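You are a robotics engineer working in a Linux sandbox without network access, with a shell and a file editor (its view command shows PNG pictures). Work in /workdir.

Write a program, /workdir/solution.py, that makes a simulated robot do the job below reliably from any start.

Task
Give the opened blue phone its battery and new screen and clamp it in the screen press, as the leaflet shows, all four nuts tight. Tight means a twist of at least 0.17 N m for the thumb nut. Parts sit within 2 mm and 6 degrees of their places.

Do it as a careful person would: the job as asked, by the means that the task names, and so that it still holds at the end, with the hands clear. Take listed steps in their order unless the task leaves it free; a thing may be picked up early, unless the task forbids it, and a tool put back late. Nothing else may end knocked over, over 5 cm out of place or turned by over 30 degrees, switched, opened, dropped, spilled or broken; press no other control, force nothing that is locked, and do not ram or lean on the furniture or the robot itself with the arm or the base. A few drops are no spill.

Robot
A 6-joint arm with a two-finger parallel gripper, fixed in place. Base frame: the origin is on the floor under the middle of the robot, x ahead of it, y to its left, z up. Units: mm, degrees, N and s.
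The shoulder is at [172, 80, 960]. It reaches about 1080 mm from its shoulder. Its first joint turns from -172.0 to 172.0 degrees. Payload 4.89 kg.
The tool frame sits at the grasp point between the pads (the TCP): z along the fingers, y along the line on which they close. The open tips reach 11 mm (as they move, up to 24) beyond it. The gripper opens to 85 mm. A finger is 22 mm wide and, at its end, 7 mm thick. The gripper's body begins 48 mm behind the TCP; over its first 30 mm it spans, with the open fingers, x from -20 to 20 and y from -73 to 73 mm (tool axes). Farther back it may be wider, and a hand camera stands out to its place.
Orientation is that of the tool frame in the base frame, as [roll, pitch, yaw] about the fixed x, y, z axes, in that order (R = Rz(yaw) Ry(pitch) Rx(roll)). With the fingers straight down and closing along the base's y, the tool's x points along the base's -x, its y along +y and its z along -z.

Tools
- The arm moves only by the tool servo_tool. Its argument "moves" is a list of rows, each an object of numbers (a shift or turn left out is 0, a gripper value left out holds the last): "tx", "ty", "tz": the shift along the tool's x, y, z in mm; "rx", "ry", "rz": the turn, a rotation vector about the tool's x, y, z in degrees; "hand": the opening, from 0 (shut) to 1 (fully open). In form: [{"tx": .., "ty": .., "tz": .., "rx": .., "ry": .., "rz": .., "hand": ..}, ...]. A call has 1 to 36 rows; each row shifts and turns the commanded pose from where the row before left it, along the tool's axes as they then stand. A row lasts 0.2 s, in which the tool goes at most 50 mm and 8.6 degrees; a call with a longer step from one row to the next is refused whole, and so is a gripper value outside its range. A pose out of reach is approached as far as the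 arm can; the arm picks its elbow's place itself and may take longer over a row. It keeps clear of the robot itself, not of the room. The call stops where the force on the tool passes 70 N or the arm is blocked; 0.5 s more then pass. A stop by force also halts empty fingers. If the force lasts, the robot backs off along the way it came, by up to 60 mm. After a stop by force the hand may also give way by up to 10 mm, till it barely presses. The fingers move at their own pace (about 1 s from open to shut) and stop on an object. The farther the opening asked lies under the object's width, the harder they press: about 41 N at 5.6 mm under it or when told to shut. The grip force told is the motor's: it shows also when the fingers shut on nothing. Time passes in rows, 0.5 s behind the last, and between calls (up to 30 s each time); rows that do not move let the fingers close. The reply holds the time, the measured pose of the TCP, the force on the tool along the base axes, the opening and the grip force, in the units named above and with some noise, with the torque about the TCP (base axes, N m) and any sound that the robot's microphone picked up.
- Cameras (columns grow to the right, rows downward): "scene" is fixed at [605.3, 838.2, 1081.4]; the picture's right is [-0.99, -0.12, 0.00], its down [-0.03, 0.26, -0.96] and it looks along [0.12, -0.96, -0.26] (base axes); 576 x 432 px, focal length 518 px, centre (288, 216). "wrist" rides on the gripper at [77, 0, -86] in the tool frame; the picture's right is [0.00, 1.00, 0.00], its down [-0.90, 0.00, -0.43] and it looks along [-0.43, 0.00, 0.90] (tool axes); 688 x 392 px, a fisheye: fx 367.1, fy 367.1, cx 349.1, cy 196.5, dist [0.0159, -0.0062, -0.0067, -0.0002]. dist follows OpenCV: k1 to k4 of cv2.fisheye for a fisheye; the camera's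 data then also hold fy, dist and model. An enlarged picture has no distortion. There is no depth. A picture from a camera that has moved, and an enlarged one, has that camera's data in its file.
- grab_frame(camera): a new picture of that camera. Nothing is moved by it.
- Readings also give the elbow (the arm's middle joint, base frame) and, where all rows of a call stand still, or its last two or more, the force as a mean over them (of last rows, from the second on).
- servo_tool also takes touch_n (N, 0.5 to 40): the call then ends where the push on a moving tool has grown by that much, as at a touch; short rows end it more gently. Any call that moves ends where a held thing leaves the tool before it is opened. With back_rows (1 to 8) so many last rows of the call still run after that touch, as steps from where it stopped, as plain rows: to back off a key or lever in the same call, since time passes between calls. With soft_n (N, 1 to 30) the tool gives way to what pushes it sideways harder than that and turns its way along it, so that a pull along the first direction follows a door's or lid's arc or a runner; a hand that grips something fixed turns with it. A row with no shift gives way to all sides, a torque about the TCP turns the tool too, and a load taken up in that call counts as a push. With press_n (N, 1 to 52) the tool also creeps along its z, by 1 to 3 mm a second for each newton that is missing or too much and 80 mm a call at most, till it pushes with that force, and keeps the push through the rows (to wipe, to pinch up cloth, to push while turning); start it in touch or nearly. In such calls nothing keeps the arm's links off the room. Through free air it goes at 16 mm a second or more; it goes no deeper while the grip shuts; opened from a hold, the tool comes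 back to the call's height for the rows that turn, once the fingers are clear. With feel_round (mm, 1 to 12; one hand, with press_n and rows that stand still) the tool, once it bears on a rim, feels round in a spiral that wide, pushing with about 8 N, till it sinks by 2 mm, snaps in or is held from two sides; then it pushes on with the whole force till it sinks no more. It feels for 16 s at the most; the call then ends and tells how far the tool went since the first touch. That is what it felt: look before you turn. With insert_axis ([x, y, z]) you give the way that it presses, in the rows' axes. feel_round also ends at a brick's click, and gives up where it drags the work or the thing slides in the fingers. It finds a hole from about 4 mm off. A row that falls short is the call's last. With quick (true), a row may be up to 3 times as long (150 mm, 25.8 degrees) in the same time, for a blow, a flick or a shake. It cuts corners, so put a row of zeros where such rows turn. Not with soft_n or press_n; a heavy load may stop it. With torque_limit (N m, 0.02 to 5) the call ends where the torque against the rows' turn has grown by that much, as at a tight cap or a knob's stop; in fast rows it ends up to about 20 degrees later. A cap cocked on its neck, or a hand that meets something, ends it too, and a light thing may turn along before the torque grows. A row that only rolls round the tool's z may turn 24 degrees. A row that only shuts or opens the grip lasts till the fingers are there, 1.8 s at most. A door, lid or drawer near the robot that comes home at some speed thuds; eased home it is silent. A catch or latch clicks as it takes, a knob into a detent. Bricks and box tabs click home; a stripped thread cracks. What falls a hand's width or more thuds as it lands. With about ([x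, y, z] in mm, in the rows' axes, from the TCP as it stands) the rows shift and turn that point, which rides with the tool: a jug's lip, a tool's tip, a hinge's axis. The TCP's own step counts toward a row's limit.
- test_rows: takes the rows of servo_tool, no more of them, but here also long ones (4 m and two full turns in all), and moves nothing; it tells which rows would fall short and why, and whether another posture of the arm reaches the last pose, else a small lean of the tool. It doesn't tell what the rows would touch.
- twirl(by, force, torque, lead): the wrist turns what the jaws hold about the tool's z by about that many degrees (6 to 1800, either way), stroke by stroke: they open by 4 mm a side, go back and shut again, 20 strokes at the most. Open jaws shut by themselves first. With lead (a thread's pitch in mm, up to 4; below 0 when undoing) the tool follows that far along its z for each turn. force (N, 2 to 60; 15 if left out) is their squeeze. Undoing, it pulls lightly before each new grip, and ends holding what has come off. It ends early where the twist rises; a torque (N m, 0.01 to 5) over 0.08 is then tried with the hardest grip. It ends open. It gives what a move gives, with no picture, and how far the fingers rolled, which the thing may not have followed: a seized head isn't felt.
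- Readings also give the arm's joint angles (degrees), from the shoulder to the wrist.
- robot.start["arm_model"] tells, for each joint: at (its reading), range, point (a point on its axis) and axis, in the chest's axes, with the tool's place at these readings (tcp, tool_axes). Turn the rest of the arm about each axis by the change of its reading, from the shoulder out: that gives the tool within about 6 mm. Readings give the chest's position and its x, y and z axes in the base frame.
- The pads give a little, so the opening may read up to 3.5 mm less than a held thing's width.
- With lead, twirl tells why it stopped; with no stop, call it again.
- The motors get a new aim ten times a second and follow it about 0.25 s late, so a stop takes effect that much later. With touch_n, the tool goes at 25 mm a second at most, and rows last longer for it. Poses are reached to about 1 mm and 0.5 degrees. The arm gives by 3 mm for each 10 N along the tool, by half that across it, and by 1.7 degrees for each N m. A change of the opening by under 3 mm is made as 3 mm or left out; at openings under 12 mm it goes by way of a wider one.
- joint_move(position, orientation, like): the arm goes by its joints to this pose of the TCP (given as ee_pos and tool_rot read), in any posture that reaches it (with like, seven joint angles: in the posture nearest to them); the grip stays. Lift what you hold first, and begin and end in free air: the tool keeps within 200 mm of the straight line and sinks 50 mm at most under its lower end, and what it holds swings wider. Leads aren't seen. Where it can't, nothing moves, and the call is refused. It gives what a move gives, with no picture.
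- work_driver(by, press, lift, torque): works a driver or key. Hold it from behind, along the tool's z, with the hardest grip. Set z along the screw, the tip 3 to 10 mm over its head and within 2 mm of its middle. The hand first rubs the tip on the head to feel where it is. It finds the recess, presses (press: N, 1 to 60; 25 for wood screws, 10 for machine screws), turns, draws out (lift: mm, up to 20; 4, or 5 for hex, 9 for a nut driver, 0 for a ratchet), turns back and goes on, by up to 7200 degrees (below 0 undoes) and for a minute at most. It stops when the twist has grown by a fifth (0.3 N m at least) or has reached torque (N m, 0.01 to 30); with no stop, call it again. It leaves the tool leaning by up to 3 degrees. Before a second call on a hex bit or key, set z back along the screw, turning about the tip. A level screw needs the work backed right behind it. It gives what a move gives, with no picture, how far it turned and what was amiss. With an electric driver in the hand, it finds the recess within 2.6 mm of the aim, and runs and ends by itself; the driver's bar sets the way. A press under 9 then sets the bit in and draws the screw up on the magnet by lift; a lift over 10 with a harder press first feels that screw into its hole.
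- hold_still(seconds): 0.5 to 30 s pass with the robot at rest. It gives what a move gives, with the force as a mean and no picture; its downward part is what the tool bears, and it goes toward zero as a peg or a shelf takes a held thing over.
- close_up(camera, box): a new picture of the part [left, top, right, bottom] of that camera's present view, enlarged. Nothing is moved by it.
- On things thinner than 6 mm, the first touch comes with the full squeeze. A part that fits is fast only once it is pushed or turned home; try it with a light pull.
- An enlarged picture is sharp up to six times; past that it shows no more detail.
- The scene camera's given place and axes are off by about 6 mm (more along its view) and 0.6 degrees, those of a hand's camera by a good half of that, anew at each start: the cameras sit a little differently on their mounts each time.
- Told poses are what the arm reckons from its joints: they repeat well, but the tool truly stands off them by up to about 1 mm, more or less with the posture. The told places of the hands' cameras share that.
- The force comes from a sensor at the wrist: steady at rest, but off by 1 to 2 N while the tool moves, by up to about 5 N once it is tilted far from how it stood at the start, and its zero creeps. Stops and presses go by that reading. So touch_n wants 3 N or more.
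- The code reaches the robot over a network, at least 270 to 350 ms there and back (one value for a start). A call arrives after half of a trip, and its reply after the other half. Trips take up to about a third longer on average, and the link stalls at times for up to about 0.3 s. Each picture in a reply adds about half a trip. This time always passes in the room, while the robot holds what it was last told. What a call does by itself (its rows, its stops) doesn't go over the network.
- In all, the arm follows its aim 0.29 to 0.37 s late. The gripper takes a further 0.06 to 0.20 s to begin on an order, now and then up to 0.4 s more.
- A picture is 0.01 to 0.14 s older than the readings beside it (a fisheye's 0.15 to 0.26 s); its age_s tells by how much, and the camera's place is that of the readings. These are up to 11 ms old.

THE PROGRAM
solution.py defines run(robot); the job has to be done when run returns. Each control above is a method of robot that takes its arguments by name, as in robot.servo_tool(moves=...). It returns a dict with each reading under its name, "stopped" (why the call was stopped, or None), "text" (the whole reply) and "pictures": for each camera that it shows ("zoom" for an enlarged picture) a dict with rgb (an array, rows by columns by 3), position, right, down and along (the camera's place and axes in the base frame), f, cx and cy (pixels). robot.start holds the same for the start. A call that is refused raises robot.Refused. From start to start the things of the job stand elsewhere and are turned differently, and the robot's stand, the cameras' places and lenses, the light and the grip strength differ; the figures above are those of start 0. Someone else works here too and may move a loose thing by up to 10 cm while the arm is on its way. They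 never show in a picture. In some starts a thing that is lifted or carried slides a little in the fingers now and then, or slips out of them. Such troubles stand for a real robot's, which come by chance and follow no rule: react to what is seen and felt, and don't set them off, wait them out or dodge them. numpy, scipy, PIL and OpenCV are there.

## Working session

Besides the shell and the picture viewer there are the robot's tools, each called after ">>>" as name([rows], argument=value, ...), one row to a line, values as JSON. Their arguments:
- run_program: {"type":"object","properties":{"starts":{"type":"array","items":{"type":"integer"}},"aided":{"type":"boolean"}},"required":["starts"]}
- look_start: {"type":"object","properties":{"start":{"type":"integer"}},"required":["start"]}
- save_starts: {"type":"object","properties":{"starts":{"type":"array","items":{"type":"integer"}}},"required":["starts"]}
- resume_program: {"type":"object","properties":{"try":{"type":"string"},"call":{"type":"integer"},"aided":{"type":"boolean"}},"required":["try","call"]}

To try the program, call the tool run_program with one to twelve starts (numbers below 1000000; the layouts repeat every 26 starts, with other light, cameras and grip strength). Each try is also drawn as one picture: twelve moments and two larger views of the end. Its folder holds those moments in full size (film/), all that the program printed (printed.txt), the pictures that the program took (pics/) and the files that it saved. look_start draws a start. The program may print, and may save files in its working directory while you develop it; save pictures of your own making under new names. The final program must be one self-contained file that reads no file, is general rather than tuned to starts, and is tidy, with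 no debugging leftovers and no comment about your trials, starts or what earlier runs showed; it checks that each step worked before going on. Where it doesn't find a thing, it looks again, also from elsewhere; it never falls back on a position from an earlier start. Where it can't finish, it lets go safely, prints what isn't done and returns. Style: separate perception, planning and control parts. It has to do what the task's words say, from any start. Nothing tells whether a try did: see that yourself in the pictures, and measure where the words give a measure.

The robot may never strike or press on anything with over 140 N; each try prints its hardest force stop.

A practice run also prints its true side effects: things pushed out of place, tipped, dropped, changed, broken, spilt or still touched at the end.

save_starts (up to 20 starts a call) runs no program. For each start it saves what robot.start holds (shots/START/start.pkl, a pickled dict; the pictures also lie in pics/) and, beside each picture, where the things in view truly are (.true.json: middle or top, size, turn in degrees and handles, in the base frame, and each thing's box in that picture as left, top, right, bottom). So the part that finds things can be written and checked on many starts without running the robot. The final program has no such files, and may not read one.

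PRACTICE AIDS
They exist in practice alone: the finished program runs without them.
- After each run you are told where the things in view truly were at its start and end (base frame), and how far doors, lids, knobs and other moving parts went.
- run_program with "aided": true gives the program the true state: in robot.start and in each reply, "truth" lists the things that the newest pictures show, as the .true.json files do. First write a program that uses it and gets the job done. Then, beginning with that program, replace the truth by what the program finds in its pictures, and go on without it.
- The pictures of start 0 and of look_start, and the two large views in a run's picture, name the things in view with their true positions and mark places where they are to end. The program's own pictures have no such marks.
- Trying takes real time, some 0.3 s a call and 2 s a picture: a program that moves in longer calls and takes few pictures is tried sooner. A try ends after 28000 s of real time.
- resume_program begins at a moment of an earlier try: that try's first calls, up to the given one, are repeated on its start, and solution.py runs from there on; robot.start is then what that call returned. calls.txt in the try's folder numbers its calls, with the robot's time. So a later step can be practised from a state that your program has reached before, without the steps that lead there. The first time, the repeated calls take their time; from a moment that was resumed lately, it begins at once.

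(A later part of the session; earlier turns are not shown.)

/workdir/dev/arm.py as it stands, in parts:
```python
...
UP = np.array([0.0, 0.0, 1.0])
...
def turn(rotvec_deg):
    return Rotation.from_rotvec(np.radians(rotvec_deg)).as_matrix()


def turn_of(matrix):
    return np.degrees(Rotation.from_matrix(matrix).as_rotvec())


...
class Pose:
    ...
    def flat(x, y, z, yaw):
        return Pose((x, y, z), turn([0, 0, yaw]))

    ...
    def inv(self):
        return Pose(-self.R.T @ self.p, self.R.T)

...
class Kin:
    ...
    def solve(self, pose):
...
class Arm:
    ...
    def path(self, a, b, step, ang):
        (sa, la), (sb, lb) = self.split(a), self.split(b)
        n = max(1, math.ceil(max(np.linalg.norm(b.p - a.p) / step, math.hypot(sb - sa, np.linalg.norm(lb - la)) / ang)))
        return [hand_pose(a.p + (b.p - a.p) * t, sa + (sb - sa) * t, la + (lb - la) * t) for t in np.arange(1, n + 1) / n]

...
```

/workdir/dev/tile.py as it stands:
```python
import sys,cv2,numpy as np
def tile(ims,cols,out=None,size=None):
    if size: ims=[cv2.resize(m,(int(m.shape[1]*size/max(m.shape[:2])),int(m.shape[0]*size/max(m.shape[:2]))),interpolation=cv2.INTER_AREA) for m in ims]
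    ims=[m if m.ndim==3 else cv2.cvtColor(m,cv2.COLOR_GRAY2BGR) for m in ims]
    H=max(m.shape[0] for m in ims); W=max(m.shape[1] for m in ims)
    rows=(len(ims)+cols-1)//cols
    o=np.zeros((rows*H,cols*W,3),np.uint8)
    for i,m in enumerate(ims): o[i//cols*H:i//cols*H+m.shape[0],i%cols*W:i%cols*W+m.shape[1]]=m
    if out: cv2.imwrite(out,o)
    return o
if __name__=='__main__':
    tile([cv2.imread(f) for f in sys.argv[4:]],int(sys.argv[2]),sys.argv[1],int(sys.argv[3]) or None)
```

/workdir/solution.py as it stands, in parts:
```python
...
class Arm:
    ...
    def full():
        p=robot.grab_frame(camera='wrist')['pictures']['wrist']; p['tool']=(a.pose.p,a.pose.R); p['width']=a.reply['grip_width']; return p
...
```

View /tmp/a.png

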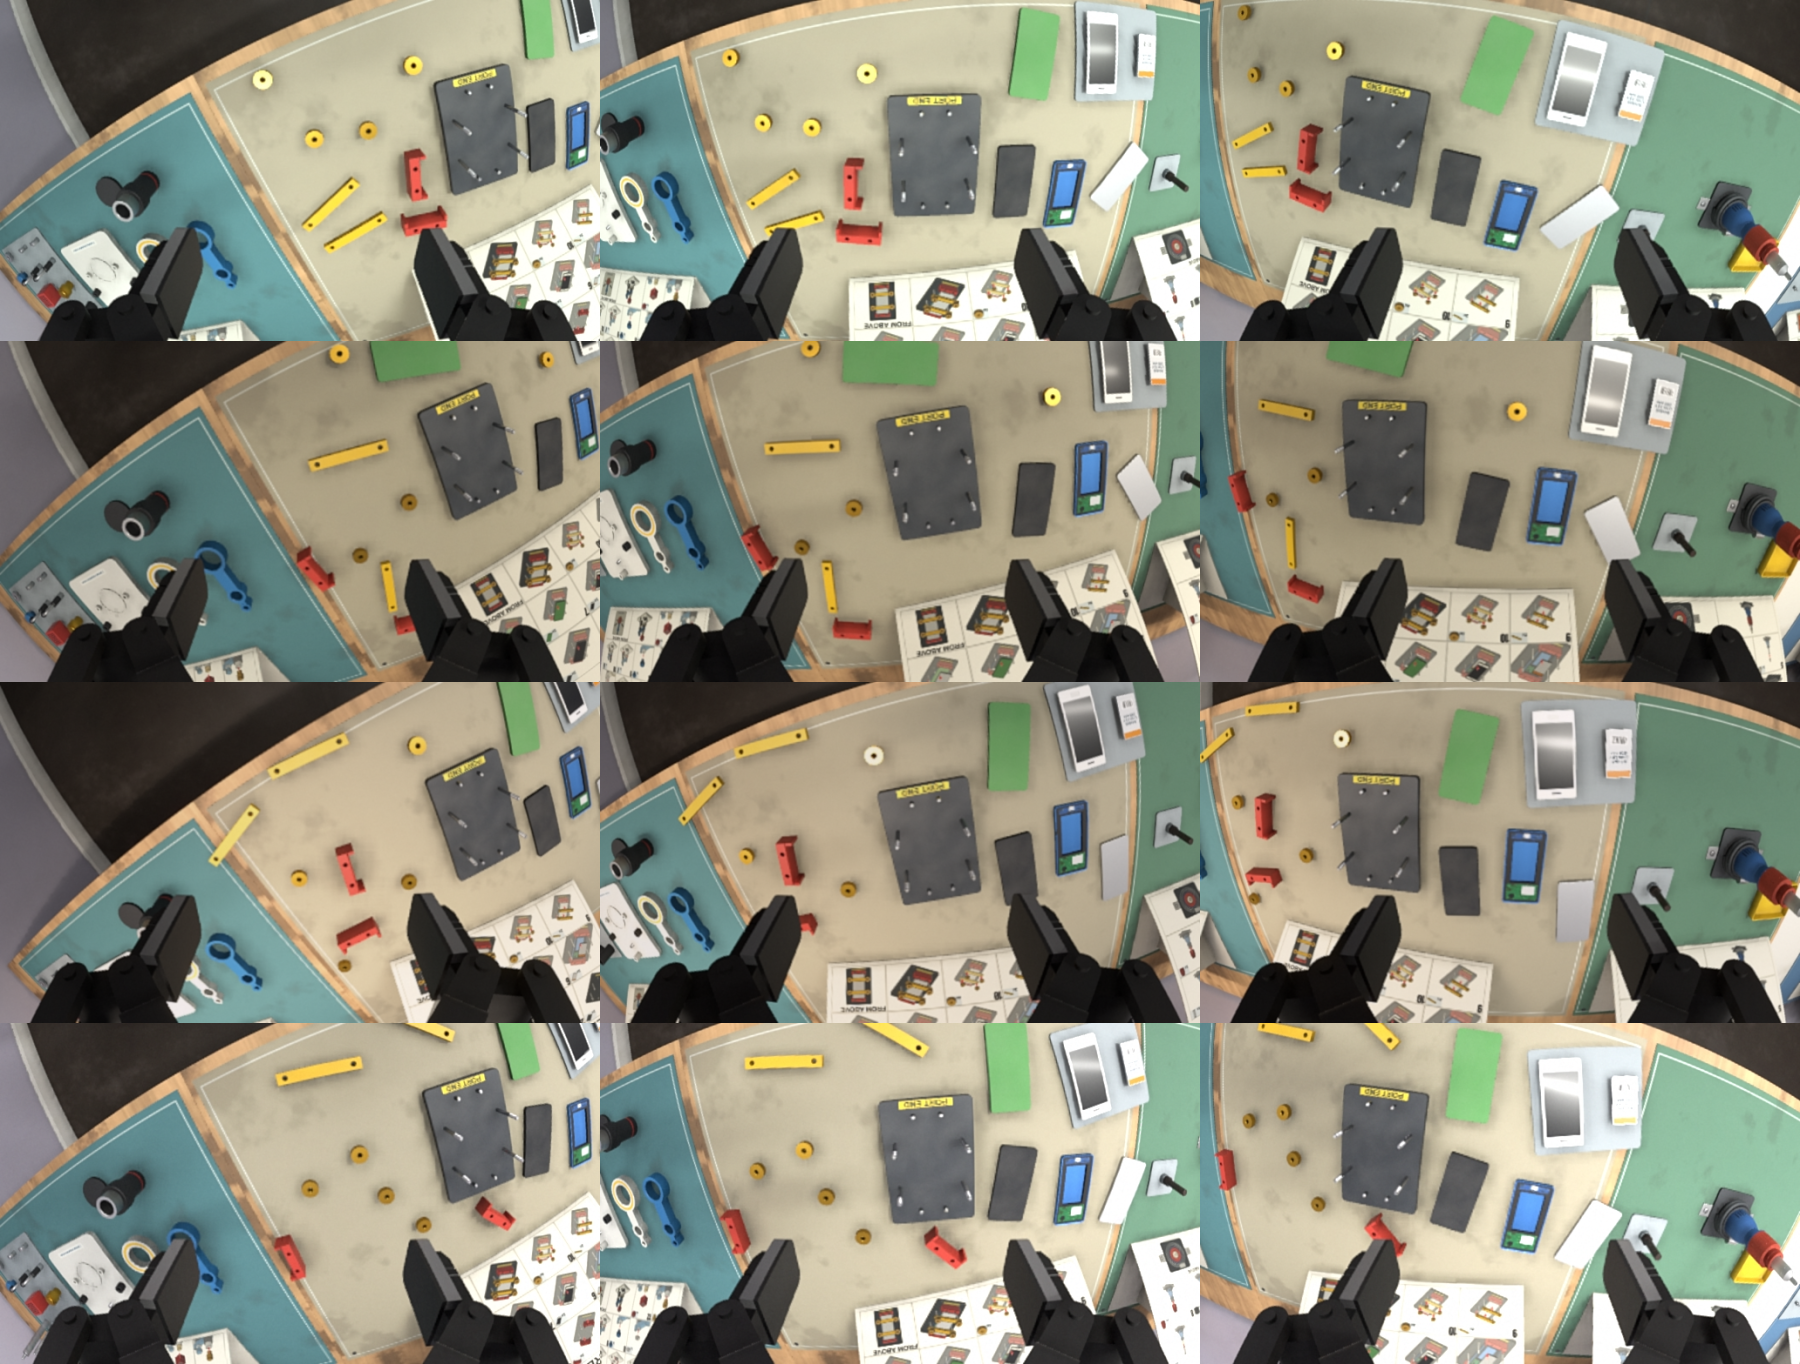

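View /tmp/b.png

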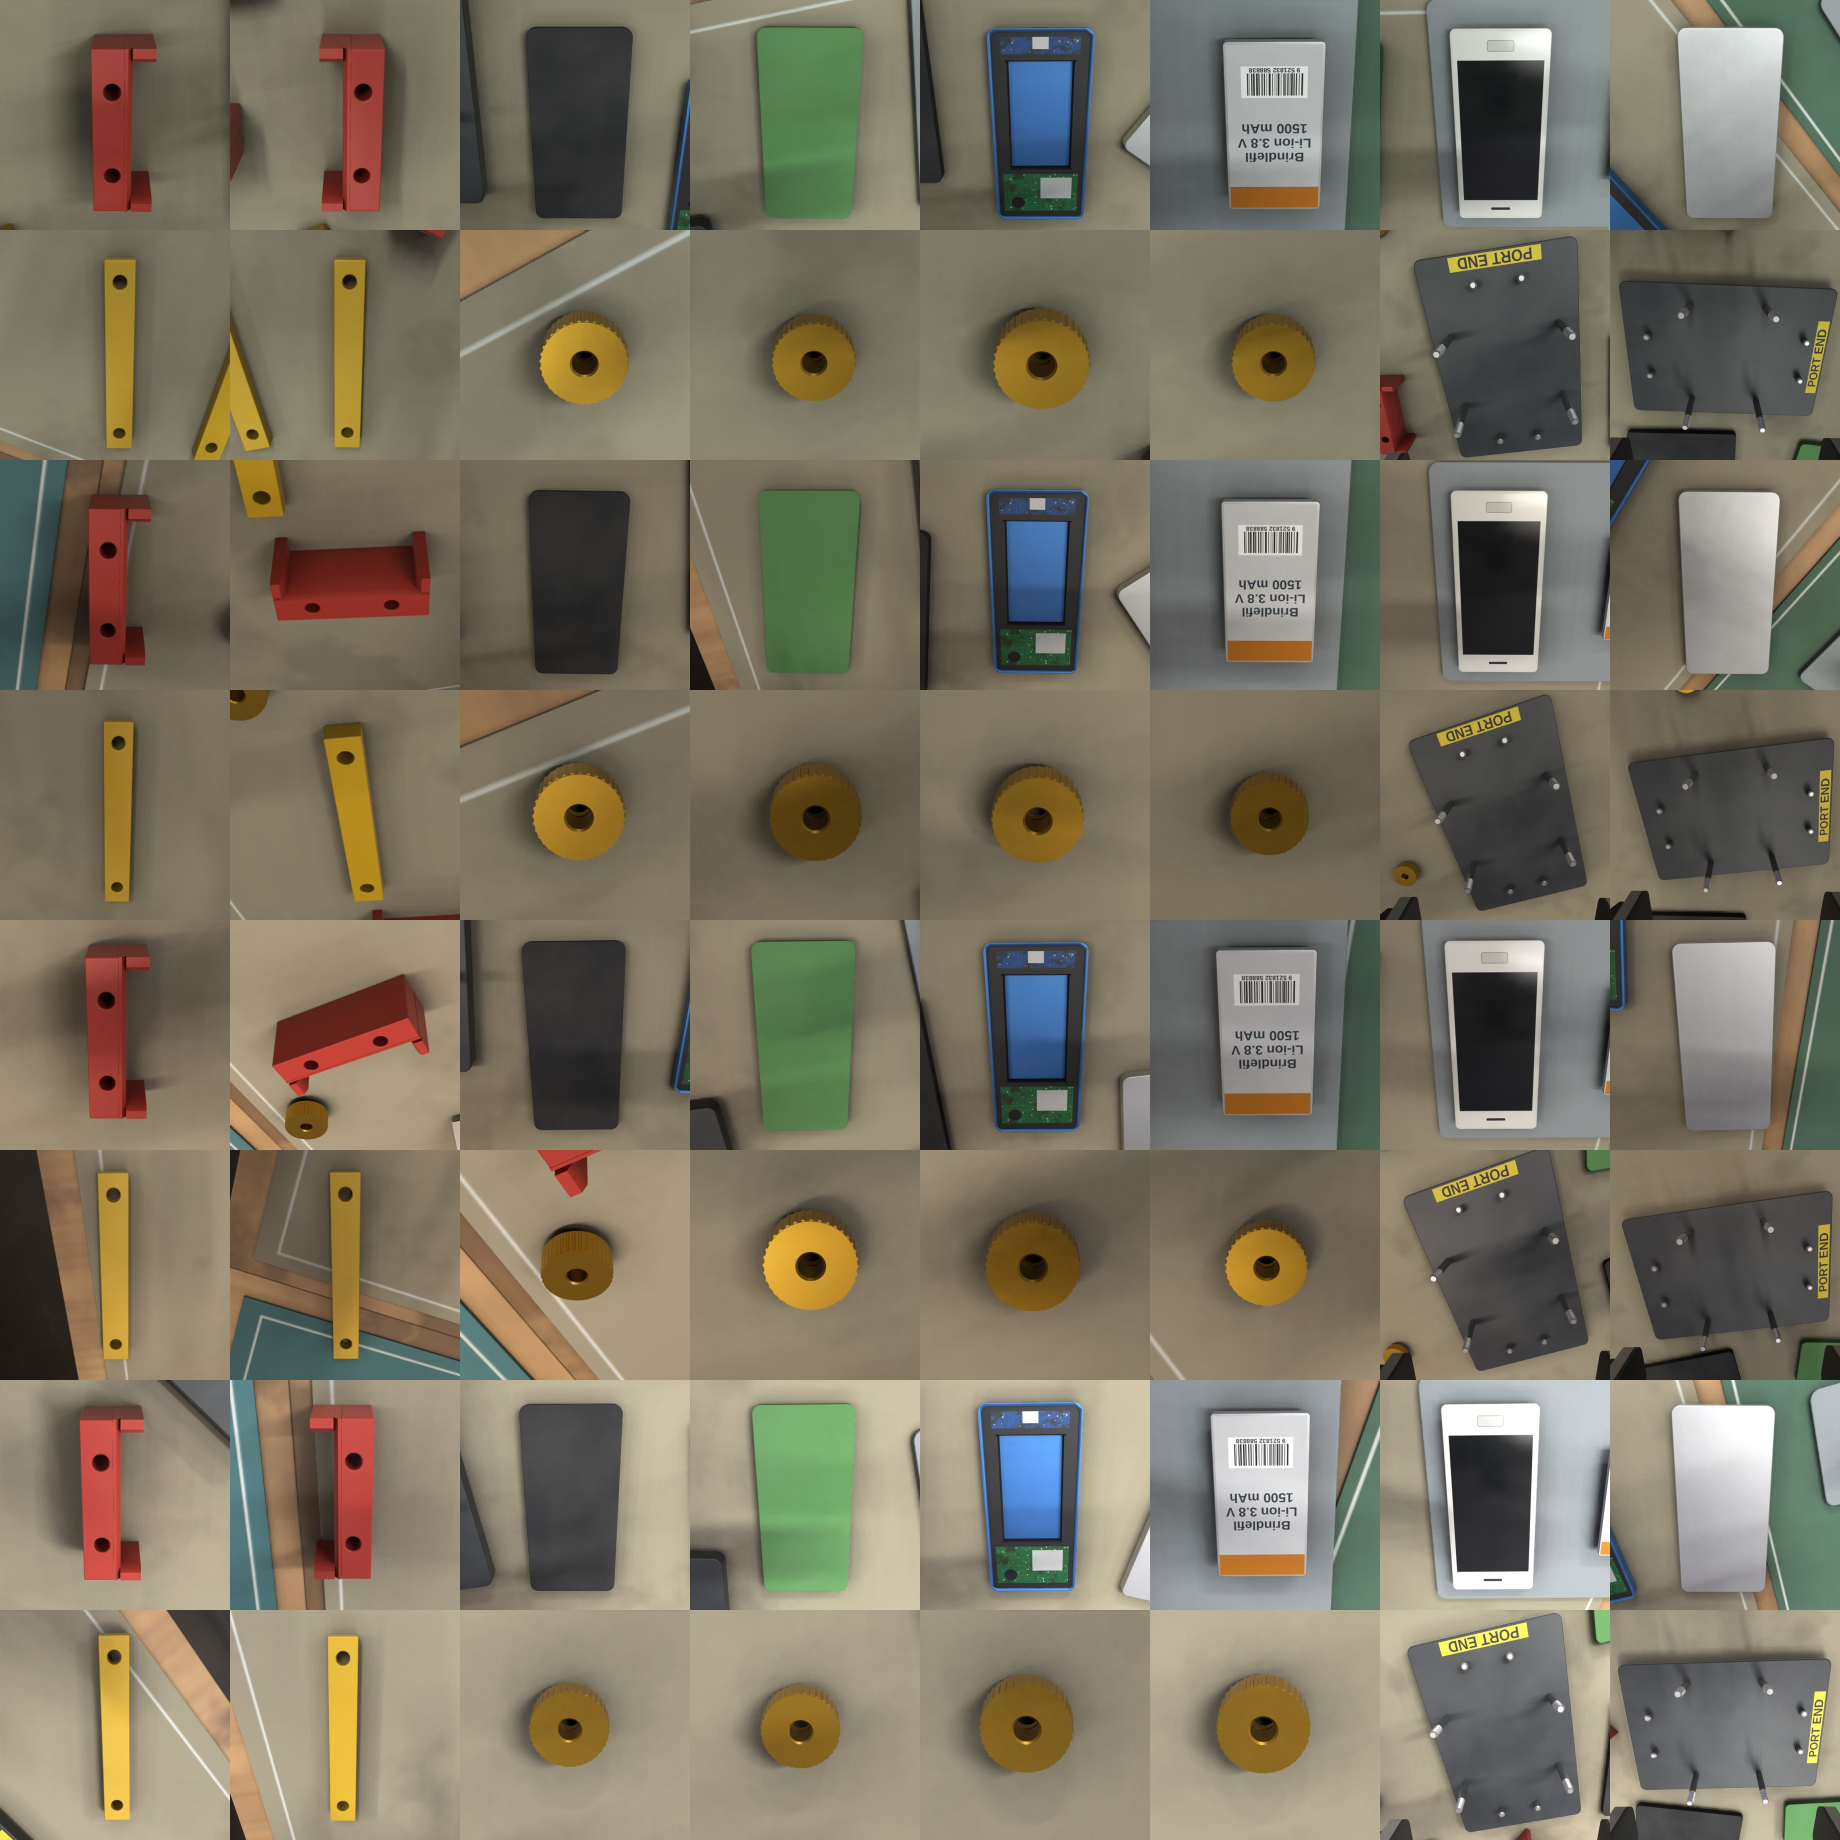

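```bash
cd /workdir; cat > dev/vis.py <<'E'
import sys; sys.path.insert(0,'/workdir/dev')
from arm import *
from scipy.ndimage import maximum_filter1d

class View:
    def __init__(self, pic, fix=None):
        self.rgb = np.ascontiguousarray(pic["rgb"])
        axes = np.column_stack([pic["right"], pic["down"], pic["along"]])
        self.told = Pose(pic["position"], Rotation.from_matrix(axes).as_matrix())
        self.cam = self.told @ (fix or Pose())
        self.f, self.centre = pic["f"], np.array([pic["cx"], pic["cy"]])
        self.dist = pic.get("dist")
        self.log = cv2.GaussianBlur(np.log(self.rgb.astype(np.float32) + 20), (0, 0), 0.8)

    def project(self, points, cam=None):
        q = (cam or self.cam).inv()(points)
        r = np.hypot(q[..., 0], q[..., 1]) + 1e-9
        if self.dist is None:
            scale = 1 / np.maximum(q[..., 2], 1e-3)
        else:
            t = np.arctan2(r, q[..., 2])
            scale = t * np.polyval([*self.dist[::-1], 1], t * t) / r
        return self.centre + self.f * q[..., :2] * scale[..., None] - 0.5

    def sample(self, image, uv):
        uv = uv.astype(np.float32)
        return cv2.remap(image, uv[..., 0], uv[..., 1], cv2.INTER_LINEAR, borderMode=cv2.BORDER_REPLICATE)

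    def inside(self, uv):
        h, w = self.rgb.shape[:2]
        return (uv[..., 0] > 2) & (uv[..., 0] < w - 3) & (uv[..., 1] > 2) & (uv[..., 1] < h - 3)

def ortho(view,pose,hx,hy,res,z=0,c=(0,0)):
    xs=np.arange(-hx,hx+1e-6,res)+c[0]; ys=np.arange(hy,-hy-1e-6,-res)+c[1]
    X,Y=np.meshgrid(xs,ys)
    return view.sample(view.rgb,view.project(pose(np.dstack([X,Y,np.full_like(X,z)]))))

# edge rows: x y z  tx ty tz  kind   (outward normal = t x up)
TOP,FOOT,MARK=0,1,2
def line(a,b,z,kind=MARK,step=2.0):
    a,b=np.array(a,float),np.array(b,float); L=np.linalg.norm(b-a); n=max(2,int(L/step))
    t=(np.arange(n)+.5)/n
    return np.c_[a+(b-a)*t[:,None],np.full(n,z),np.tile((b-a)/L,(n,1)),np.zeros(n),np.full(n,kind)]
def rect(hx,hy,z,c=(0,0),corner=1.0,kind=MARK,step=2.0):
    x,y=c; k=corner
    return np.vstack([line((x-hx+k,y-hy),(x+hx-k,y-hy),z,kind,step),line((x+hx,y-hy+k),(x+hx,y+hy-k),z,kind,step),
                      line((x+hx-k,y+hy),(x-hx+k,y+hy),z,kind,step),line((x-hx,y+hy-k),(x-hx,y-hy+k),z,kind,step)])
def ring(r,z,c=(0,0),kind=MARK,n=24):
    t=np.arange(n)*2*np.pi/n
    return np.c_[c[0]+r*np.cos(t),c[1]+r*np.sin(t),np.full(n,z),-np.sin(t),np.cos(t),np.zeros(n),np.full(n,kind)]
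def walled(edges,h):
    top=edges.copy(); top[:,6]=TOP
    foot=edges.copy(); foot[:,6]=FOOT; foot[:,2]-=h
    return np.vstack([top,foot])

def visible(view,edges,pose):
    eye=pose.inv()(view.cam.p)-edges[:,:3]
    slope=(np.cross(edges[:,3:6],UP)*eye).sum(1)/eye[:,2]
    kind=edges[:,6]
    ok=np.where(kind==FOOT,slope>0,np.where(kind==TOP,(slope<=0)|(slope>.15),True))
    ok&=view.inside(view.project(pose(edges[:,:3])))
    return edges[ok]

def profiles(view,edges,pose,reach):
    P=pose(edges[:,:3]); uv=view.project(P)
    t=view.project(P+edges[:,3:6]@pose.R.T*.1)-uv; t/=np.linalg.norm(t,axis=1)[:,None]
    n=np.c_[-t[:,1],t[:,0]]
    s=np.arange(-reach-1,reach+2)
    line_=uv[:,None]+s[None,:,None]*n[:,None]
    v=sum(view.sample(view.log,line_+k*t[:,None]) for k in(-1.5,0,1.5))/3
    g=np.linalg.norm(v[:,2:]-v[:,:-2],axis=2)
    return uv,n,g

def match(view,edges,pose,reach):
    uv,n,g=profiles(view,edges,pose,reach+1)
    mid=g[:,1:-1]; peak=(mid>=g[:,:-2])&(mid>g[:,2:])
    s=np.arange(-reach,reach+1)
    val=np.where(peak,mid/(mid+.15)*np.exp(-.5*(s/(.6*reach))**2),0)
    k=val.argmax(1); i=np.arange(len(k))
    a,b,c=g[i,k],g[i,k+1],g[i,k+2]
    off=s[k]+np.clip(.5*(a-c)/np.minimum(a-2*b+c,-1e-6),-.5,.5)
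    w=np.where(val[i,k]>0,b*b/(b*b+.08**2),0)
    return uv+off[:,None]*n,n,w

def nudged(pose,d):
    return pose@Pose(d[:3],turn(d[3:]))

def sweep(view,edges,pose,span,swing,steps=8):
    e=visible(view,edges,pose)
    px=view.f/np.linalg.norm(pose.p-view.cam.p)
    rad=np.linalg.norm(e[:,:2],axis=1).max()
    reach=int((span*1.5+rad*math.radians(swing))*px)+3
    uv,n,g=profiles(view,e,pose,reach)
    J=np.stack([((view.project(nudged(pose,np.eye(6)[k]*.1)(e[:,:3]))-uv)*n).sum(1)*10 for k in(0,1,5)])
    g=maximum_filter1d(g/(g+.15),2*int(span/steps*px*.6)+1,axis=1)
    u=np.linspace(-1,1,2*steps+1)
    G=np.stack(np.meshgrid(u*span,u*span,u*swing if swing else [0]),-1).reshape(-1,3)
    sc=g[np.arange(len(e)),np.clip(np.rint(G@J).astype(int)+reach,0,2*reach)].mean(1)
    b=G[sc.argmax()]
    return nudged(pose,np.array([b[0],b[1],0,0,0,b[2]]))

def bundle(views,edges,pose,sig_pose,sig_cam=None,reaches=(8,5,3,3),fix=None,show=False):
    fix=fix or Pose()
    sig=np.r_[sig_pose,np.zeros(6) if sig_cam is None else sig_cam]; free=np.nonzero(sig)[0]
    x=np.zeros(12)
    for reach in reaches:
        if sig_cam is not None:
            for v in views: v.cam=v.told@nudged(fix,x[6:])
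        now=nudged(pose,x[:6])
        E=[visible(v,edges,now) for v in views]; M=[match(v,e,now,reach) for v,e in zip(views,E)]
        w0=np.concatenate([m[2] for m in M])
        def res(x):
            p=nudged(pose,x[:6])
            return np.concatenate([((v.project(p(e[:,:3]),v.told@nudged(fix,x[6:]) if sig_cam is not None else None)-m[0])*m[1]).sum(1) for v,e,m in zip(views,E,M)])
        r0=res(x); J=np.stack([(res(x+np.eye(12)[k]*.01)-r0)*100 for k in free],1)
        d=np.zeros(len(free))
        for _ in range(8):
            r=r0+J@d; w=w0/(1+(r/(.3*reach))**2)**2/4
            d=-np.linalg.solve(J.T@(J*w[:,None])+np.diag(sig[free]**-2.),J.T@(w*r0)+x[free]/sig[free]**2)
        x[free]+=d
    r=r0+J@d
    q=float((w0*np.exp(-.5*(r/1.2)**2)).mean())
    if show:
        i=0
        for e in E:
            rr=r[i:i+len(e)]; ww=w0[i:i+len(e)]; i+=len(e); print('   view',len(e),'med|r|',np.median(abs(rr)).round(2),'q',(ww*np.exp(-.5*(rr/1.2)**2)).mean().round(2))
    if sig_cam is not None:
        for v in views: v.cam=v.told@nudged(fix,x[6:])
    return nudged(pose,x[:6]),q,nudged(fix,x[6:])

def draw(view,edges,pose,im=None,col=(255,0,255)):
    im=view.rgb[:,:,::-1].copy() if im is None else im
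    for u in view.project(pose(visible(view,edges,pose)[:,:3])): cv2.circle(im,tuple(np.rint(u*16).astype(int)),12,col,-1,cv2.LINE_AA,4)
    return im
E
cat > /tmp/a.py <<'E'
import sys; sys.path.insert(0,'/workdir/dev')
from vis import *
from tile import tile
import pickle,glob
for s in range(0,26,4):
    d=pickle.load(open(f'shots/{s}/start.pkl','rb')); v=View(d['pictures']['wrist']); T=Pose(d['ee_pos'],Rotation.from_euler('xyz',d['tool_rot'],degrees=True).as_matrix()); m=T.inv()@v.told; print(m.p.round(2),turn_of(m.R).round(2))
V=[View(p) for p in pickle.load(open('runs/008_start0/cal.pkl','rb'))]
E=walled(rect(62,92,0,corner=8),12)
B=Pose.flat(818,-50,754,-95)
def cal(V,B,show=False):
    # per view offsets first
    fix=Pose()
    P=[bundle([v],E,sweep(v,E,B,8,3),[5,5,0,0,0,5])[0] for v in V]
    return bundle(V,E,B,[5,5,5,0,0,5],[4,4,4,.5,.5,.5],reaches=(25,18,12,8,5,3,3),show=show)
B,q,fix=cal(V,B,True)
print(B,q,fix.p.round(2),turn_of(fix.R).round(3))
for v in V: 
    p,q,_=bundle([v],E,B,[5,5,0,0,0,5]); print((B.inv()@p),round(q,2), bundle([v],E,B,[5,5,5,0,0,5])[0])
pickle.dump((B,fix),open('/tmp/fix0.pkl','wb'))
tile([draw(v,E,B) for v in V[:6]],3,'/tmp/a.png',600)
for f in sorted(glob.glob('runs/010*/data.pkl')):
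    D=pickle.load(open(f,'rb')); t=[t for t in D['truth'] if t['name']=='press base'][0]
    W=[View(p) for p in D['cal']]
    b,q,fx=cal(W,Pose.flat(*t['centre'][:2],754,t['yaw']))
    print(f,t['centre'],t['yaw'],b,round(q,2),fx.p.round(2),turn_of(fx.R).round(3))
E
python3 /tmp/a.py
```

```text
[ 76.9  -0.3 -86.6] [-19.96 -19.99  88.39]
[ 77.2   0.5 -86.7] [-19.97 -19.99  88.29]
[ 76.5  -0.1 -86.7] [-20.1  -19.95  88.41]
[ 76.8   0.3 -86.8] [-19.98 -19.92  88.37]
[ 76.4   -0.27 -86.7 ] [-19.91 -19.92  88.43]
[ 76.7    0.27 -86.9 ] [-19.85 -20.02  88.39]
[ 76.5  -0.2 -86.9] [-19.85 -19.97  88.41]
   view 276 med|r| 0.07 q 0.91
   view 276 med|r| 0.25 q 0.89
   view 276 med|r| 0.22 q 0.88
   view 276 med|r| 0.21 q 0.87
   view 276 med|r| 0.33 q 0.85
   view 276 med|r| 0.5 q 0.87
   view 276 med|r| 0.12 q 0.87
   view 276 med|r| 0.19 q 0.93
   view 330 med|r| 0.39 q 0.82
   view 330 med|r| 0.39 q 0.85
   view 276 med|r| 0.3 q 0.91
   view 276 med|r| 0.09 q 0.84
   view 276 med|r| 0.26 q 0.78
<817.37 -50.58 756.16 yaw -94.94 tilt 0.00> 0.8668917164866122 [-1.02 -2.64  1.69] [-0.051 -0.35  -0.011]
<-0.01 -0.13 0.00 yaw 0.01 tilt 0.00> 0.94 <817.23 -50.56 756.28 yaw -94.93 tilt 0.00>
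<-0.11 0.11 0.00 yaw -0.00 tilt 0.00> 0.94 <817.49 -50.47 756.11 yaw -94.94 tilt 0.00>
<-0.18 -0.07 0.00 yaw -0.15 tilt 0.00> 0.85 <817.30 -50.61 756.47 yaw -94.97 tilt 0.00>
<-0.03 0.17 0.00 yaw -0.01 tilt 0.00> 0.9 <817.55 -50.58 756.49 yaw -94.95 tilt 0.00>
<-0.29 -0.09 0.00 yaw -0.02 tilt 0.00> 0.95 <817.30 -50.24 756.38 yaw -94.96 tilt 0.00>
<0.15 0.16 0.00 yaw -0.01 tilt 0.00> 0.92 <817.51 -50.79 755.88 yaw -94.94 tilt 0.00>
<-0.02 -0.24 0.00 yaw 0.00 tilt 0.00> 0.94 <817.12 -50.54 756.31 yaw -94.94 tilt 0.00>
<0.04 -0.12 0.00 yaw -0.01 tilt 0.00> 0.96 <817.25 -50.61 756.12 yaw -94.95 tilt 0.00>
<-0.04 0.19 0.00 yaw -0.01 tilt 0.00> 0.86 <817.81 -50.58 755.86 yaw -94.95 tilt 0.00>
<-0.10 0.02 0.00 yaw -0.04 tilt 0.00> 0.85 <817.51 -50.52 755.91 yaw -94.94 tilt 0.00>
<0.14 0.06 0.00 yaw -0.02 tilt 0.00> 0.96 <817.42 -50.72 756.19 yaw -94.96 tilt 0.00>
<-0.01 0.02 0.00 yaw 0.00 tilt 0.00> 0.84 <817.40 -50.56 756.12 yaw -94.93 tilt 0.00>
<0.10 0.36 0.00 yaw -0.08 tilt 0.00> 0.86 <817.76 -50.79 755.69 yaw -95.00 tilt 0.00>
runs/010_start0/data.pkl [818.0, -50.0, 775.0] -95.0 <817.27 -50.32 755.23 yaw -94.91 tilt 0.00> 0.88 [-0.6  -3.05  1.81] [-0.037 -0.422 -0.086]
runs/010_start2/data.pkl [783.0, -90.0, 775.0] -89.0 <782.94 -89.76 753.77 yaw -89.46 tilt 0.00> 0.87 [-0.37 -1.69 -9.95] [-0.174 -0.24  -0.064]
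runs/010_start23/data.pkl [819.0, -148.0, 775.0] -93.0 <819.35 -147.93 756.17 yaw -93.39 tilt 0.00> 0.92 [ 1.36  3.6  -2.45] [ 0.233 -0.364  0.62 ]
runs/010_start7/data.pkl [552.0, -548.0, 775.0] -136.0 <551.97 -548.01 755.05 yaw -135.63 tilt 0.00> 0.88 [ 2.14  0.25 -3.94] [-0.251 -0.221 -0.132]
```

```bash
cd /workdir; cat > /tmp/a.py <<'E'
import sys; sys.path.insert(0,'/workdir/dev')
from vis import *
from tile import tile
import pickle,glob
from scipy.optimize import least_squares
B,fix=pickle.load(open('/tmp/fix0.pkl','rb'))
C=pickle.load(open('runs/008_start0/cal.pkl','rb'))
M=np.array([np.r_[(m:=Pose(*p['tool']).inv()@View(p).told).p,turn_of(m.R)] for p in C]); print(M.mean(0).round(2),M.std(0).round(2))
V=[View(p,fix) for p in C]
def grid(im,hx,hy,res,c=(0,0),step=5):
    im=np.ascontiguousarray(im[:,:,::-1]); 
    for x in np.arange(-200,200,step):
        u=int(round((x-c[0]+hx)/res))
        if 0<=u<im.shape[1]: cv2.line(im,(u,0),(u,6),(0,255,255)); cv2.putText(im,str(x),(u-8,18),0,.35,(0,255,255))
        u=int(round((hy-(x-c[1]))/res))
        if 0<=u<im.shape[0]: cv2.line(im,(0,u),(6,u),(0,255,255)); cv2.putText(im,str(x),(8,u+4),0,.35,(0,255,255))
    return im
# label edges
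def prof(v,pose,a,b,z,w=2):
    a,b=np.array(a,float),np.array(b,float); L=np.linalg.norm(b-a); d=(b-a)/L; n=np.array([-d[1],d[0]])
    s=np.arange(0,L,.05); k=np.linspace(-w,w,9)
    P=a+s[:,None,None]*d+k[None,:,None]*n
    I=v.sample(v.log,v.project(pose(np.dstack([P,np.full(P.shape[:2],z)])))).mean(1)
    g=np.linalg.norm(I[6:]-I[:-6],axis=1); s=s[3:-3]
    from scipy.signal import find_peaks
    pk,_=find_peaks(g,height=.05,prominence=.03,distance=6)
    ax=int(abs(d[1])>.5)
    return [(round(float((a+s[i]*d)[ax]),2),round(float(g[i]),2)) for i in pk]
if __name__=='__main__':
  for i in (0,1,4,11):
    print(prof(V[i],B,(33,-100),(33,-70),0,1),prof(V[i],B,(-45,-85),(-31,-85),0),prof(V[i],B,(31,-85),(45,-85),0))
  # pins and studs: find by bright-tip match in several views
  def sharp(c,z,r): 
    e=ring(r,0)
    p,q,_=bundle(V,e,B@Pose((*c,z)),[2,2,3,0,0,0],reaches=(4,3,2,2)); return (B.inv()@p).p.round(2),round(q,2)
  for c in [(18,70),(-18,70),(18,-70),(-18,-70)]:
    print(max([sharp(c,z,2) for z in (8,9,10,11,12,13,14)],key=lambda t:t[1]))
  for c in [(47,38),(-47,38),(47,-38),(-47,-38)]:
    print(max([sharp(c,z,2) for z in (51,52,53,54,55,56)],key=lambda t:t[1]))
  tile([grid(ortho(V[9],B,70,100,.25,0),70,100,.25,step=10),grid(ortho(V[9],B,70,100,.25,53),70,100,.25,step=10),grid(ortho(V[11],B,70,100,.25,53),70,100,.25,step=10)],3,'/tmp/a.png')
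E
python3 /tmp/a.py; cp /tmp/a.py dev/meas.py
```

```text
[ 76.83  -0.19 -86.7  -19.97 -19.98  88.41] [0.32 0.43 0.12 0.04 0.05 0.04]
[(-92.15, 0.5), (-91.5, 0.21), (-90.25, 0.61), (-80.1, 0.58)] [(-35.2, 0.48)] [(35.1, 0.53)]
[(-91.8, 0.34), (-90.15, 0.42), (-79.95, 0.41)] [(-35.35, 0.28)] [(35.1, 0.4)]
[(-92.1, 0.34), (-90.45, 0.46), (-80.2, 0.44)] [(-35.3, 0.46)] [(35.15, 0.39)]
[(-91.9, 0.35), (-91.25, 0.27), (-89.9, 0.5), (-79.75, 0.51)] [(-35.45, 0.36)] [(35.1, 0.5)]
(array([17.91, 69.82, 12.23]), 0.77)
(array([-18.15,  69.83,  12.19]), 0.77)
(array([ 18.06, -69.53,  12.22]), 0.81)
(array([-18.17, -69.54,  12.19]), 0.82)Traceback (most recent call last):
  File "/tmp/a.py", line 39, in <module>
    print(max([sharp(c,z,2) for z in (51,52,53,54,55,56)],key=lambda t:t[1]))
               ~~~~~^^^^^^^
  File "/tmp/a.py", line 35, in sharp
    p,q,_=bundle(V,e,B@Pose((*c,z)),[2,2,3,0,0,0],reaches=(4,3,2,2)); return (B.inv()@p).p.round(2),round(q,2)
          ~~~~~~^^^^^^^^^^^^^^^^^^^^^^^^^^^^^^^^^^^^^^^^^^^^^^^^^^^^
  File "/workdir/dev/vis.py", line 110, in bundle
    E=[visible(v,edges,now) for v in views]; M=[match(v,e,now,reach) for v,e in zip(views,E)]
                                                ~~~~~^^^^^^^^^^^^^^^
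  File "/workdir/dev/vis.py", line 75, in match
    uv,n,g=profiles(view,edges,pose,reach+1)
           ~~~~~~~~^^^^^^^^^^^^^^^^^^^^^^^^^
  File "/workdir/dev/vis.py", line 70, in profiles
    v=sum(view.sample(view.log,line_+k*t[:,None]) for k in(-1.5,0,1.5))/3
      ~~~^^^^^^^^^^^^^^^^^^^^^^^^^^^^^^^^^^^^^^^^^^^^^^^^^^^^^^^^^^^^^^
  File "/workdir/dev/vis.py", line 70, in <genexpr>
    v=sum(view.sample(view.log,line_+k*t[:,None]) for k in(-1.5,0,1.5))/3
          ~~~~~~~~~~~^^^^^^^^^^^^^^^^^^^^^^^^^^^^
  File "/workdir/dev/vis.py", line 27, in sample
    return cv2.remap(image, uv[..., 0], uv[..., 1], cv2.INTER_LINEAR, borderMode=cv2.BORDER_REPLICATE)
           ~~~~~~~~~^^^^^^^^^^^^^^^^^^^^^^^^^^^^^^^^^^^^^^^^^^^^^^^^^^^^^^^^^^^^^^^^^^^^^^^^^^^^^^^^^^
cv2.error: OpenCV(4.12.0) /io/opencv/modules/imgproc/src/imgwarp.cpp:1703: error: (-215:Assertion failed) !_map1.empty() in function 'remap'
```

View /tmp/a.png

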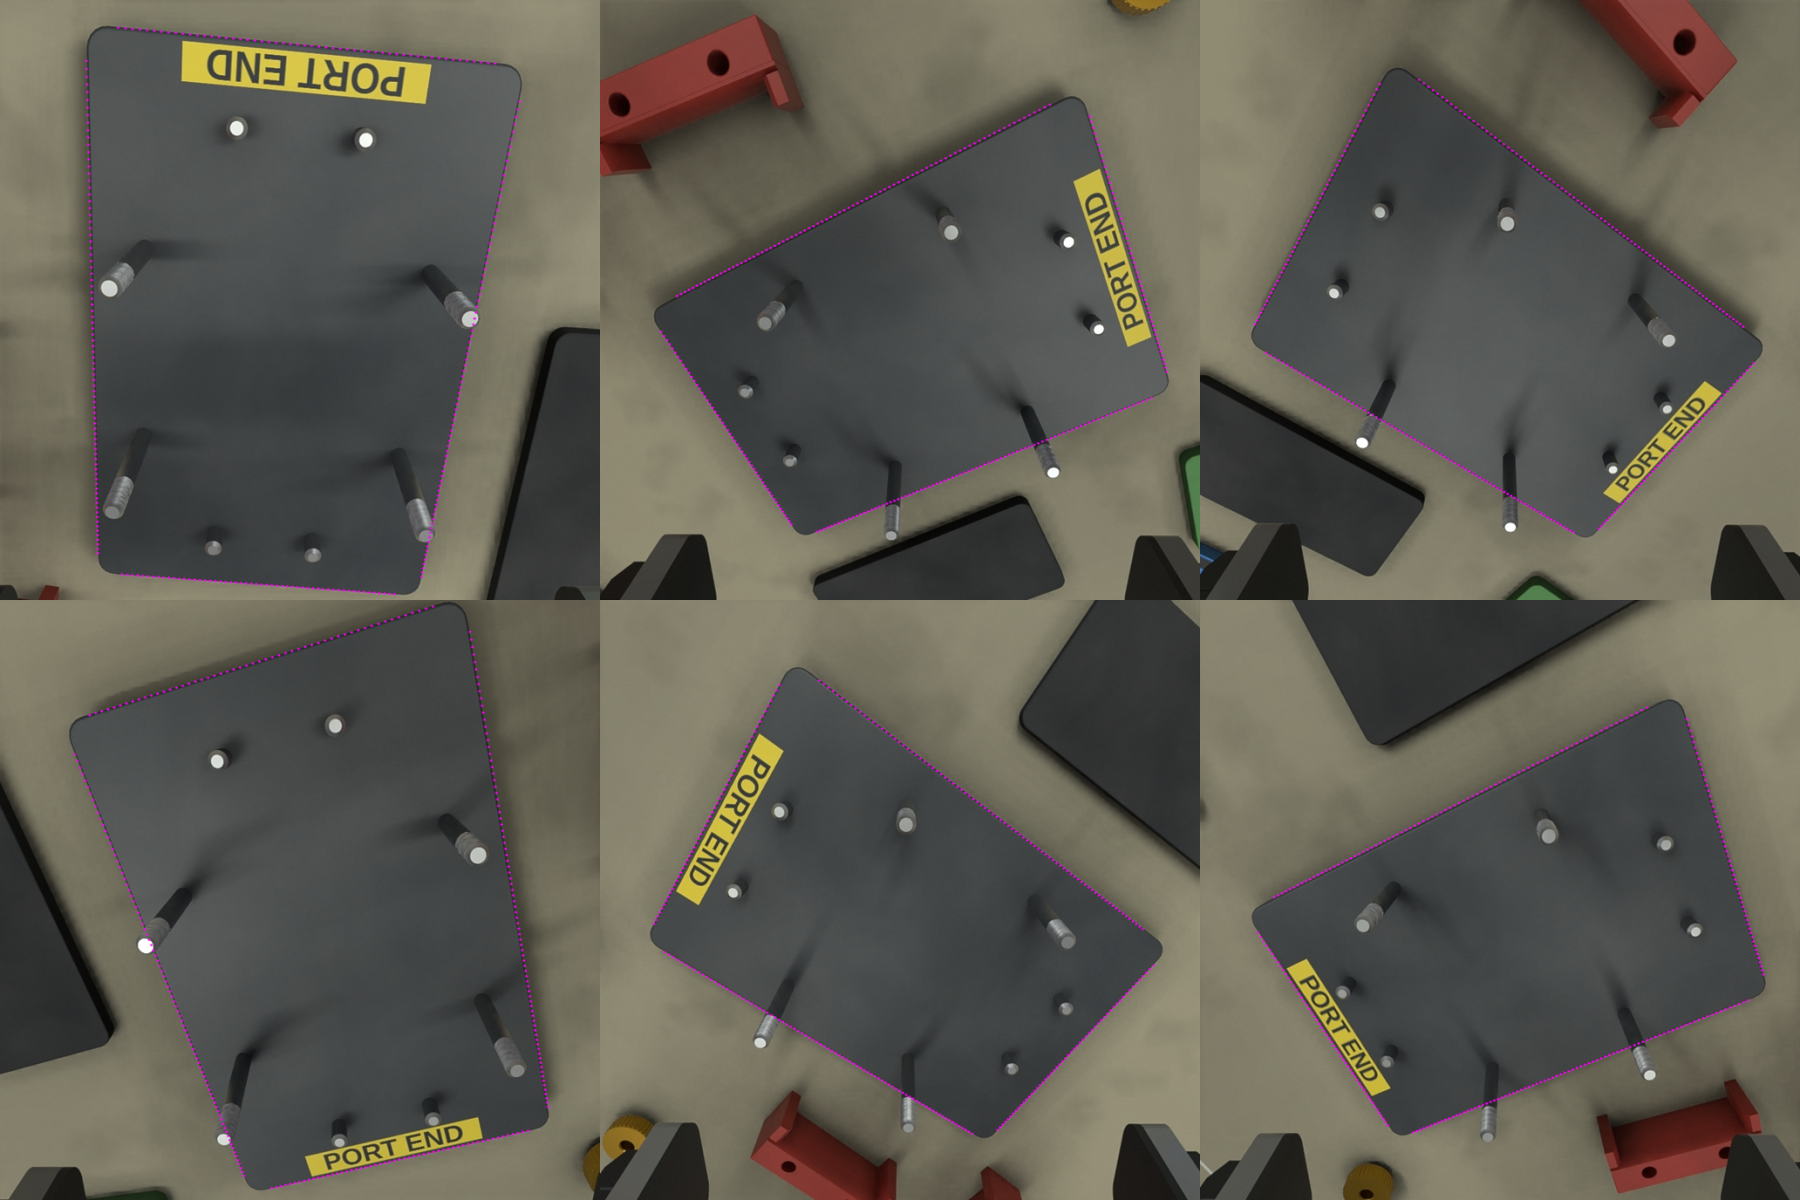

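```bash
cd /workdir; cat > /tmp/b.py <<'E'
import sys; sys.path.insert(0,'/workdir/dev')
from vis import *
import pickle,glob
np.set_printoptions(suppress=True,linewidth=200)
C=pickle.load(open('runs/008_start0/cal.pkl','rb'))
for p in C:
    T=Pose(*p['tool']); m=T.inv()@View(p).told
    print(round(T.yaw),round(T.tilt),m.p.round(2),turn_of(m.R).round(2),(T.R@(m.p-[76.83,-.19,-86.7])).round(2))
for f in sorted(glob.glob('runs/010*/data.pkl')):
    D=pickle.load(open(f,'rb')); C=D['cal']+[p for t,p in D['parts']]+D['survey']
    M=np.array([np.r_[(m:=Pose(*p['tool']).inv()@View(p).told).p,turn_of(m.R)] for p in C]); print(M.mean(0).round(2),M.std(0).round(2))
print(np.c_[M.round(2),[Pose(*p['tool']).yaw for p in C]])
E
python3 /tmp/b.py
```

```text
180 0 [ 76.85  -0.6  -86.67] [-19.97 -19.98  88.37] [-0.02 -0.41 -0.03]
-120 0 [ 77.41  -0.36 -86.67] [-19.99 -20.03  88.37] [-0.14 -0.59 -0.03]
-60 0 [ 77.07   0.39 -86.7 ] [-20.02 -19.93  88.44] [-0.38 -0.5   0.  ]
-20 0 [ 76.92   0.56 -86.7 ] [-19.99 -20.    88.4 ] [-0.17 -0.73  0.  ]
120 0 [ 76.36  -0.26 -86.8 ] [-19.93 -20.03  88.35] [ 0.18 -0.44  0.1 ]
60 0 [ 76.25   0.51 -86.4 ] [-20.   -20.06  88.35] [ 0.32 -0.86 -0.3 ]
180 0 [ 76.85  -0.6  -86.83] [-19.92 -19.91  88.44] [-0.02 -0.41  0.13]
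180 0 [ 76.85  -0.5  -86.73] [-19.93 -19.91  88.45] [-0.02 -0.31  0.03]
180 0 [ 76.75  -0.4  -86.63] [-19.94 -19.92  88.44] [ 0.08 -0.21 -0.07]
180 20 [ 76.66  -0.63 -86.7 ] [-19.95 -19.93  88.39] [ 0.16 -0.44  0.05]
180 15 [ 77.06  -0.58 -86.6 ] [-19.91 -20.01  88.36] [-0.25 -0.39 -0.04]
-90 20 [ 77.25  -0.26 -86.81] [-20.07 -19.95  88.48] [ 0.03 -0.42  0.13]
90 20 [ 76.46   0.26 -86.88] [-19.99 -20.03  88.43] [ 0.36 -0.38  0.33]
[ 76.78  -0.38 -86.76 -19.96 -19.99  88.39] [0.17 0.34 0.15 0.03 0.05 0.04]
[ 75.34   0.01 -83.86 -19.99 -19.99  88.34] [0.3  0.24 0.18 0.03 0.04 0.03]
[ 76.49  -0.05 -86.76 -19.94 -19.97  88.41] [0.34 0.26 0.12 0.06 0.04 0.03]
[ 76.56   0.12 -86.62 -19.99 -19.95  88.39] [0.27 0.27 0.17 0.04 0.04 0.04]
[[  76.13    0.24  -86.33  -19.93  -19.92   88.33  122.8 ]
 [  76.76   -0.45  -86.77  -20.06  -19.99   88.43 -137.2 ]
 [  77.09    0.45  -86.77  -19.96  -20.04   88.33   22.8 ]
 [  77.18   -0.2   -86.67  -19.98  -20.02   88.37  -82.1 ]
 [  76.38    0.44  -86.4   -19.99  -19.93   88.38  122.8 ]
 [  76.45    0.26  -86.63  -20.02  -19.93   88.45  176.  ]
 [  76.53   -0.25  -86.37  -19.97  -19.97   88.36  133.2 ]
 [  76.2    -0.19  -86.6   -19.98  -19.86   88.38  125.1 ]
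 [  76.23    0.07  -86.7   -19.98  -19.91   88.43  135.7 ]
 [  76.58    0.14  -86.57  -20.06  -19.93   88.36  134.  ]
 [  76.34   -0.08  -86.83  -20.05  -19.95   88.41  151.1 ]
 [  76.44    0.32  -86.73  -20.04  -19.95   88.44  151.1 ]
 [  76.33    0.34  -86.67  -19.97  -19.9    88.41  119.9 ]
 [  76.45   -0.23  -86.57  -20.    -19.95   88.39 -173.4 ]
 [  76.94    0.52  -86.7   -19.94  -19.94   88.32   34.9 ]
 [  76.86    0.17  -87.    -19.95  -19.94   88.45  117.9 ]
 [  76.55   -0.04  -86.53  -19.96  -19.92   88.35  124.5 ]
 [  76.47    0.38  -86.4   -19.96  -19.88   88.34  112.6 ]
 [  76.42    0.08  -86.8   -20.    -19.97   88.39  120.6 ]
 [  76.71    0.54  -86.43  -20.    -19.99   88.38  111.9 ]
 [  76.57    0.05  -86.77  -19.97  -19.97   88.44  128.8 ]
 [  76.62    0.09  -86.47  -20.02  -19.93   88.45  145.9 ]]
```

```bash
cd /workdir; sed -i 's/E=\[visible(v,edges,now) for v in views\]; M=/views=[v for v in views if len(visible(v,edges,now))]; E=[visible(v,edges,now) for v in views]; M=/' dev/vis.py; cat > /tmp/b.py <<'E'
import sys; sys.path.insert(0,'/workdir/dev')
from vis import *
import pickle,glob
np.set_printoptions(suppress=True,linewidth=200)
E=np.vstack([walled(rect(62,92,0,corner=8),12),rect(35.2,5.1,0,(0,-85.1))])
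def mk(C,mode):
    V=[View(p) for p in C]
    M=[Pose(*p['tool']).inv()@v.told for p,v in zip(C,V)]
    mount=Pose(np.mean([m.p for m in M],0),Rotation.from_matrix([m.R for m in M]).mean().as_matrix())
    for p,v in zip(C,V):
        if mode==1: v.told=Pose(p['tool'][0],v.told.R@mount.R.T)@mount
        if mode==2: v.told=Pose(*p['tool'])@mount
        v.cam=v.told
    return V,mount
sets=[(pickle.load(open('runs/008_start0/cal.pkl','rb')),Pose.flat(818,-50,754,-95))]
for f in sorted(glob.glob('runs/010*/data.pkl')):
    D=pickle.load(open(f,'rb')); t=[t for t in D['truth'] if t['name']=='press base'][0]
    sets.append((D['cal'],Pose.flat(*t['centre'][:2],754,t['yaw'])))
for C,B0 in sets:
  for mode in (0,1,2):
    V,mount=mk(C,mode)
    B,q,fix=bundle(V,E,B0,[5,5,5,0,0,5],[4,4,6,.5,.5,.5],reaches=(25,18,12,8,5,3,3))
    R=np.array([(B.inv()@bundle([v],E,B,[5,5,0,0,0,5])[0]).p[:2] for v in V])
    m=mount@fix
    print(mode,B,round(q,3),R.std(0).round(3),m.p.round(2),turn_of(m.R).round(2))
E
python3 /tmp/b.py; python3 dev/meas.py | tail -4
```

```text
0 <817.33 -50.57 756.46 yaw -94.94 tilt 0.00> 0.87 [0.113 0.112] [ 78.39  -1.21 -84.34] [-19.73 -20.28  88.46]
1 <817.43 -49.97 755.95 yaw -94.74 tilt 0.00> 0.865 [0.14  0.104] [ 78.16  -1.62 -83.87] [-19.78 -20.15  88.28]
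2 <817.62 -49.94 755.98 yaw -94.67 tilt 0.00> 0.85 [0.143 0.154] [ 77.76  -2.02 -84.07] [-19.78 -20.01  88.23]
0 <817.04 -50.43 756.52 yaw -94.88 tilt 0.00> 0.828 [0.191 0.218] [ 77.86  -0.94 -85.01] [-19.58 -20.18  88.38]
1 <817.25 -50.29 755.13 yaw -94.53 tilt 0.00> 0.875 [0.08  0.136] [ 78.3   -1.8  -83.41] [-19.77 -20.11  88.06]
2 <817.36 -50.25 755.34 yaw -94.57 tilt 0.00> 0.864 [0.11  0.146] [ 78.22  -1.7  -83.63] [-19.75 -20.13  88.08]
0 <782.87 -89.91 754.67 yaw -89.44 tilt 0.00> 0.864 [0.212 0.09 ] [ 80.53  -0.64 -93.13] [-19.87 -20.18  88.34]
1 <782.44 -89.95 755.37 yaw -89.24 tilt 0.00> 0.889 [0.211 0.024] [ 80.69  -1.09 -93.67] [-19.97 -20.14  88.13]
2 <782.45 -89.92 754.85 yaw -89.13 tilt 0.00> 0.895 [0.176 0.017] [ 80.81  -1.23 -93.12] [-20.   -20.13  88.02]
0 <819.30 -147.93 756.07 yaw -93.41 tilt 0.00> 0.905 [0.081 0.098] [ 74.69   1.07 -90.43] [-19.7  -19.97  89.15]
1 <818.98 -147.72 755.24 yaw -93.40 tilt 0.00> 0.906 [0.135 0.055] [ 74.87   1.04 -89.54] [-19.74 -19.97  89.13]
2 <819.17 -147.78 755.78 yaw -93.35 tilt 0.00> 0.91 [0.114 0.06 ] [ 74.63   0.74 -90.11] [-19.75 -19.89  89.07]
0 <551.93 -547.98 755.16 yaw -135.62 tilt 0.00> 0.885 [0.014 0.03 ] [ 78.08   2.19 -90.31] [-19.97 -20.34  88.26]
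1 <551.49 -547.69 755.77 yaw -135.81 tilt 0.00> 0.875 [0.043 0.209] [ 78.21   2.39 -90.88] [-19.98 -20.39  88.45]
2 <551.66 -548.21 755.03 yaw -135.97 tilt 0.00> 0.87 [0.21  0.032] [ 77.21   2.16 -89.9 ] [-19.89 -20.27  88.61]
(array([46.91, 37.75, 51.23]), 0.1)
(array([-46.44,  37.23,  51.15]), 0.17)
(array([ 47.49, -36.89,  50.48]), 0.17)
(array([-47.38, -37.73,  49.92]), 0.13)
```

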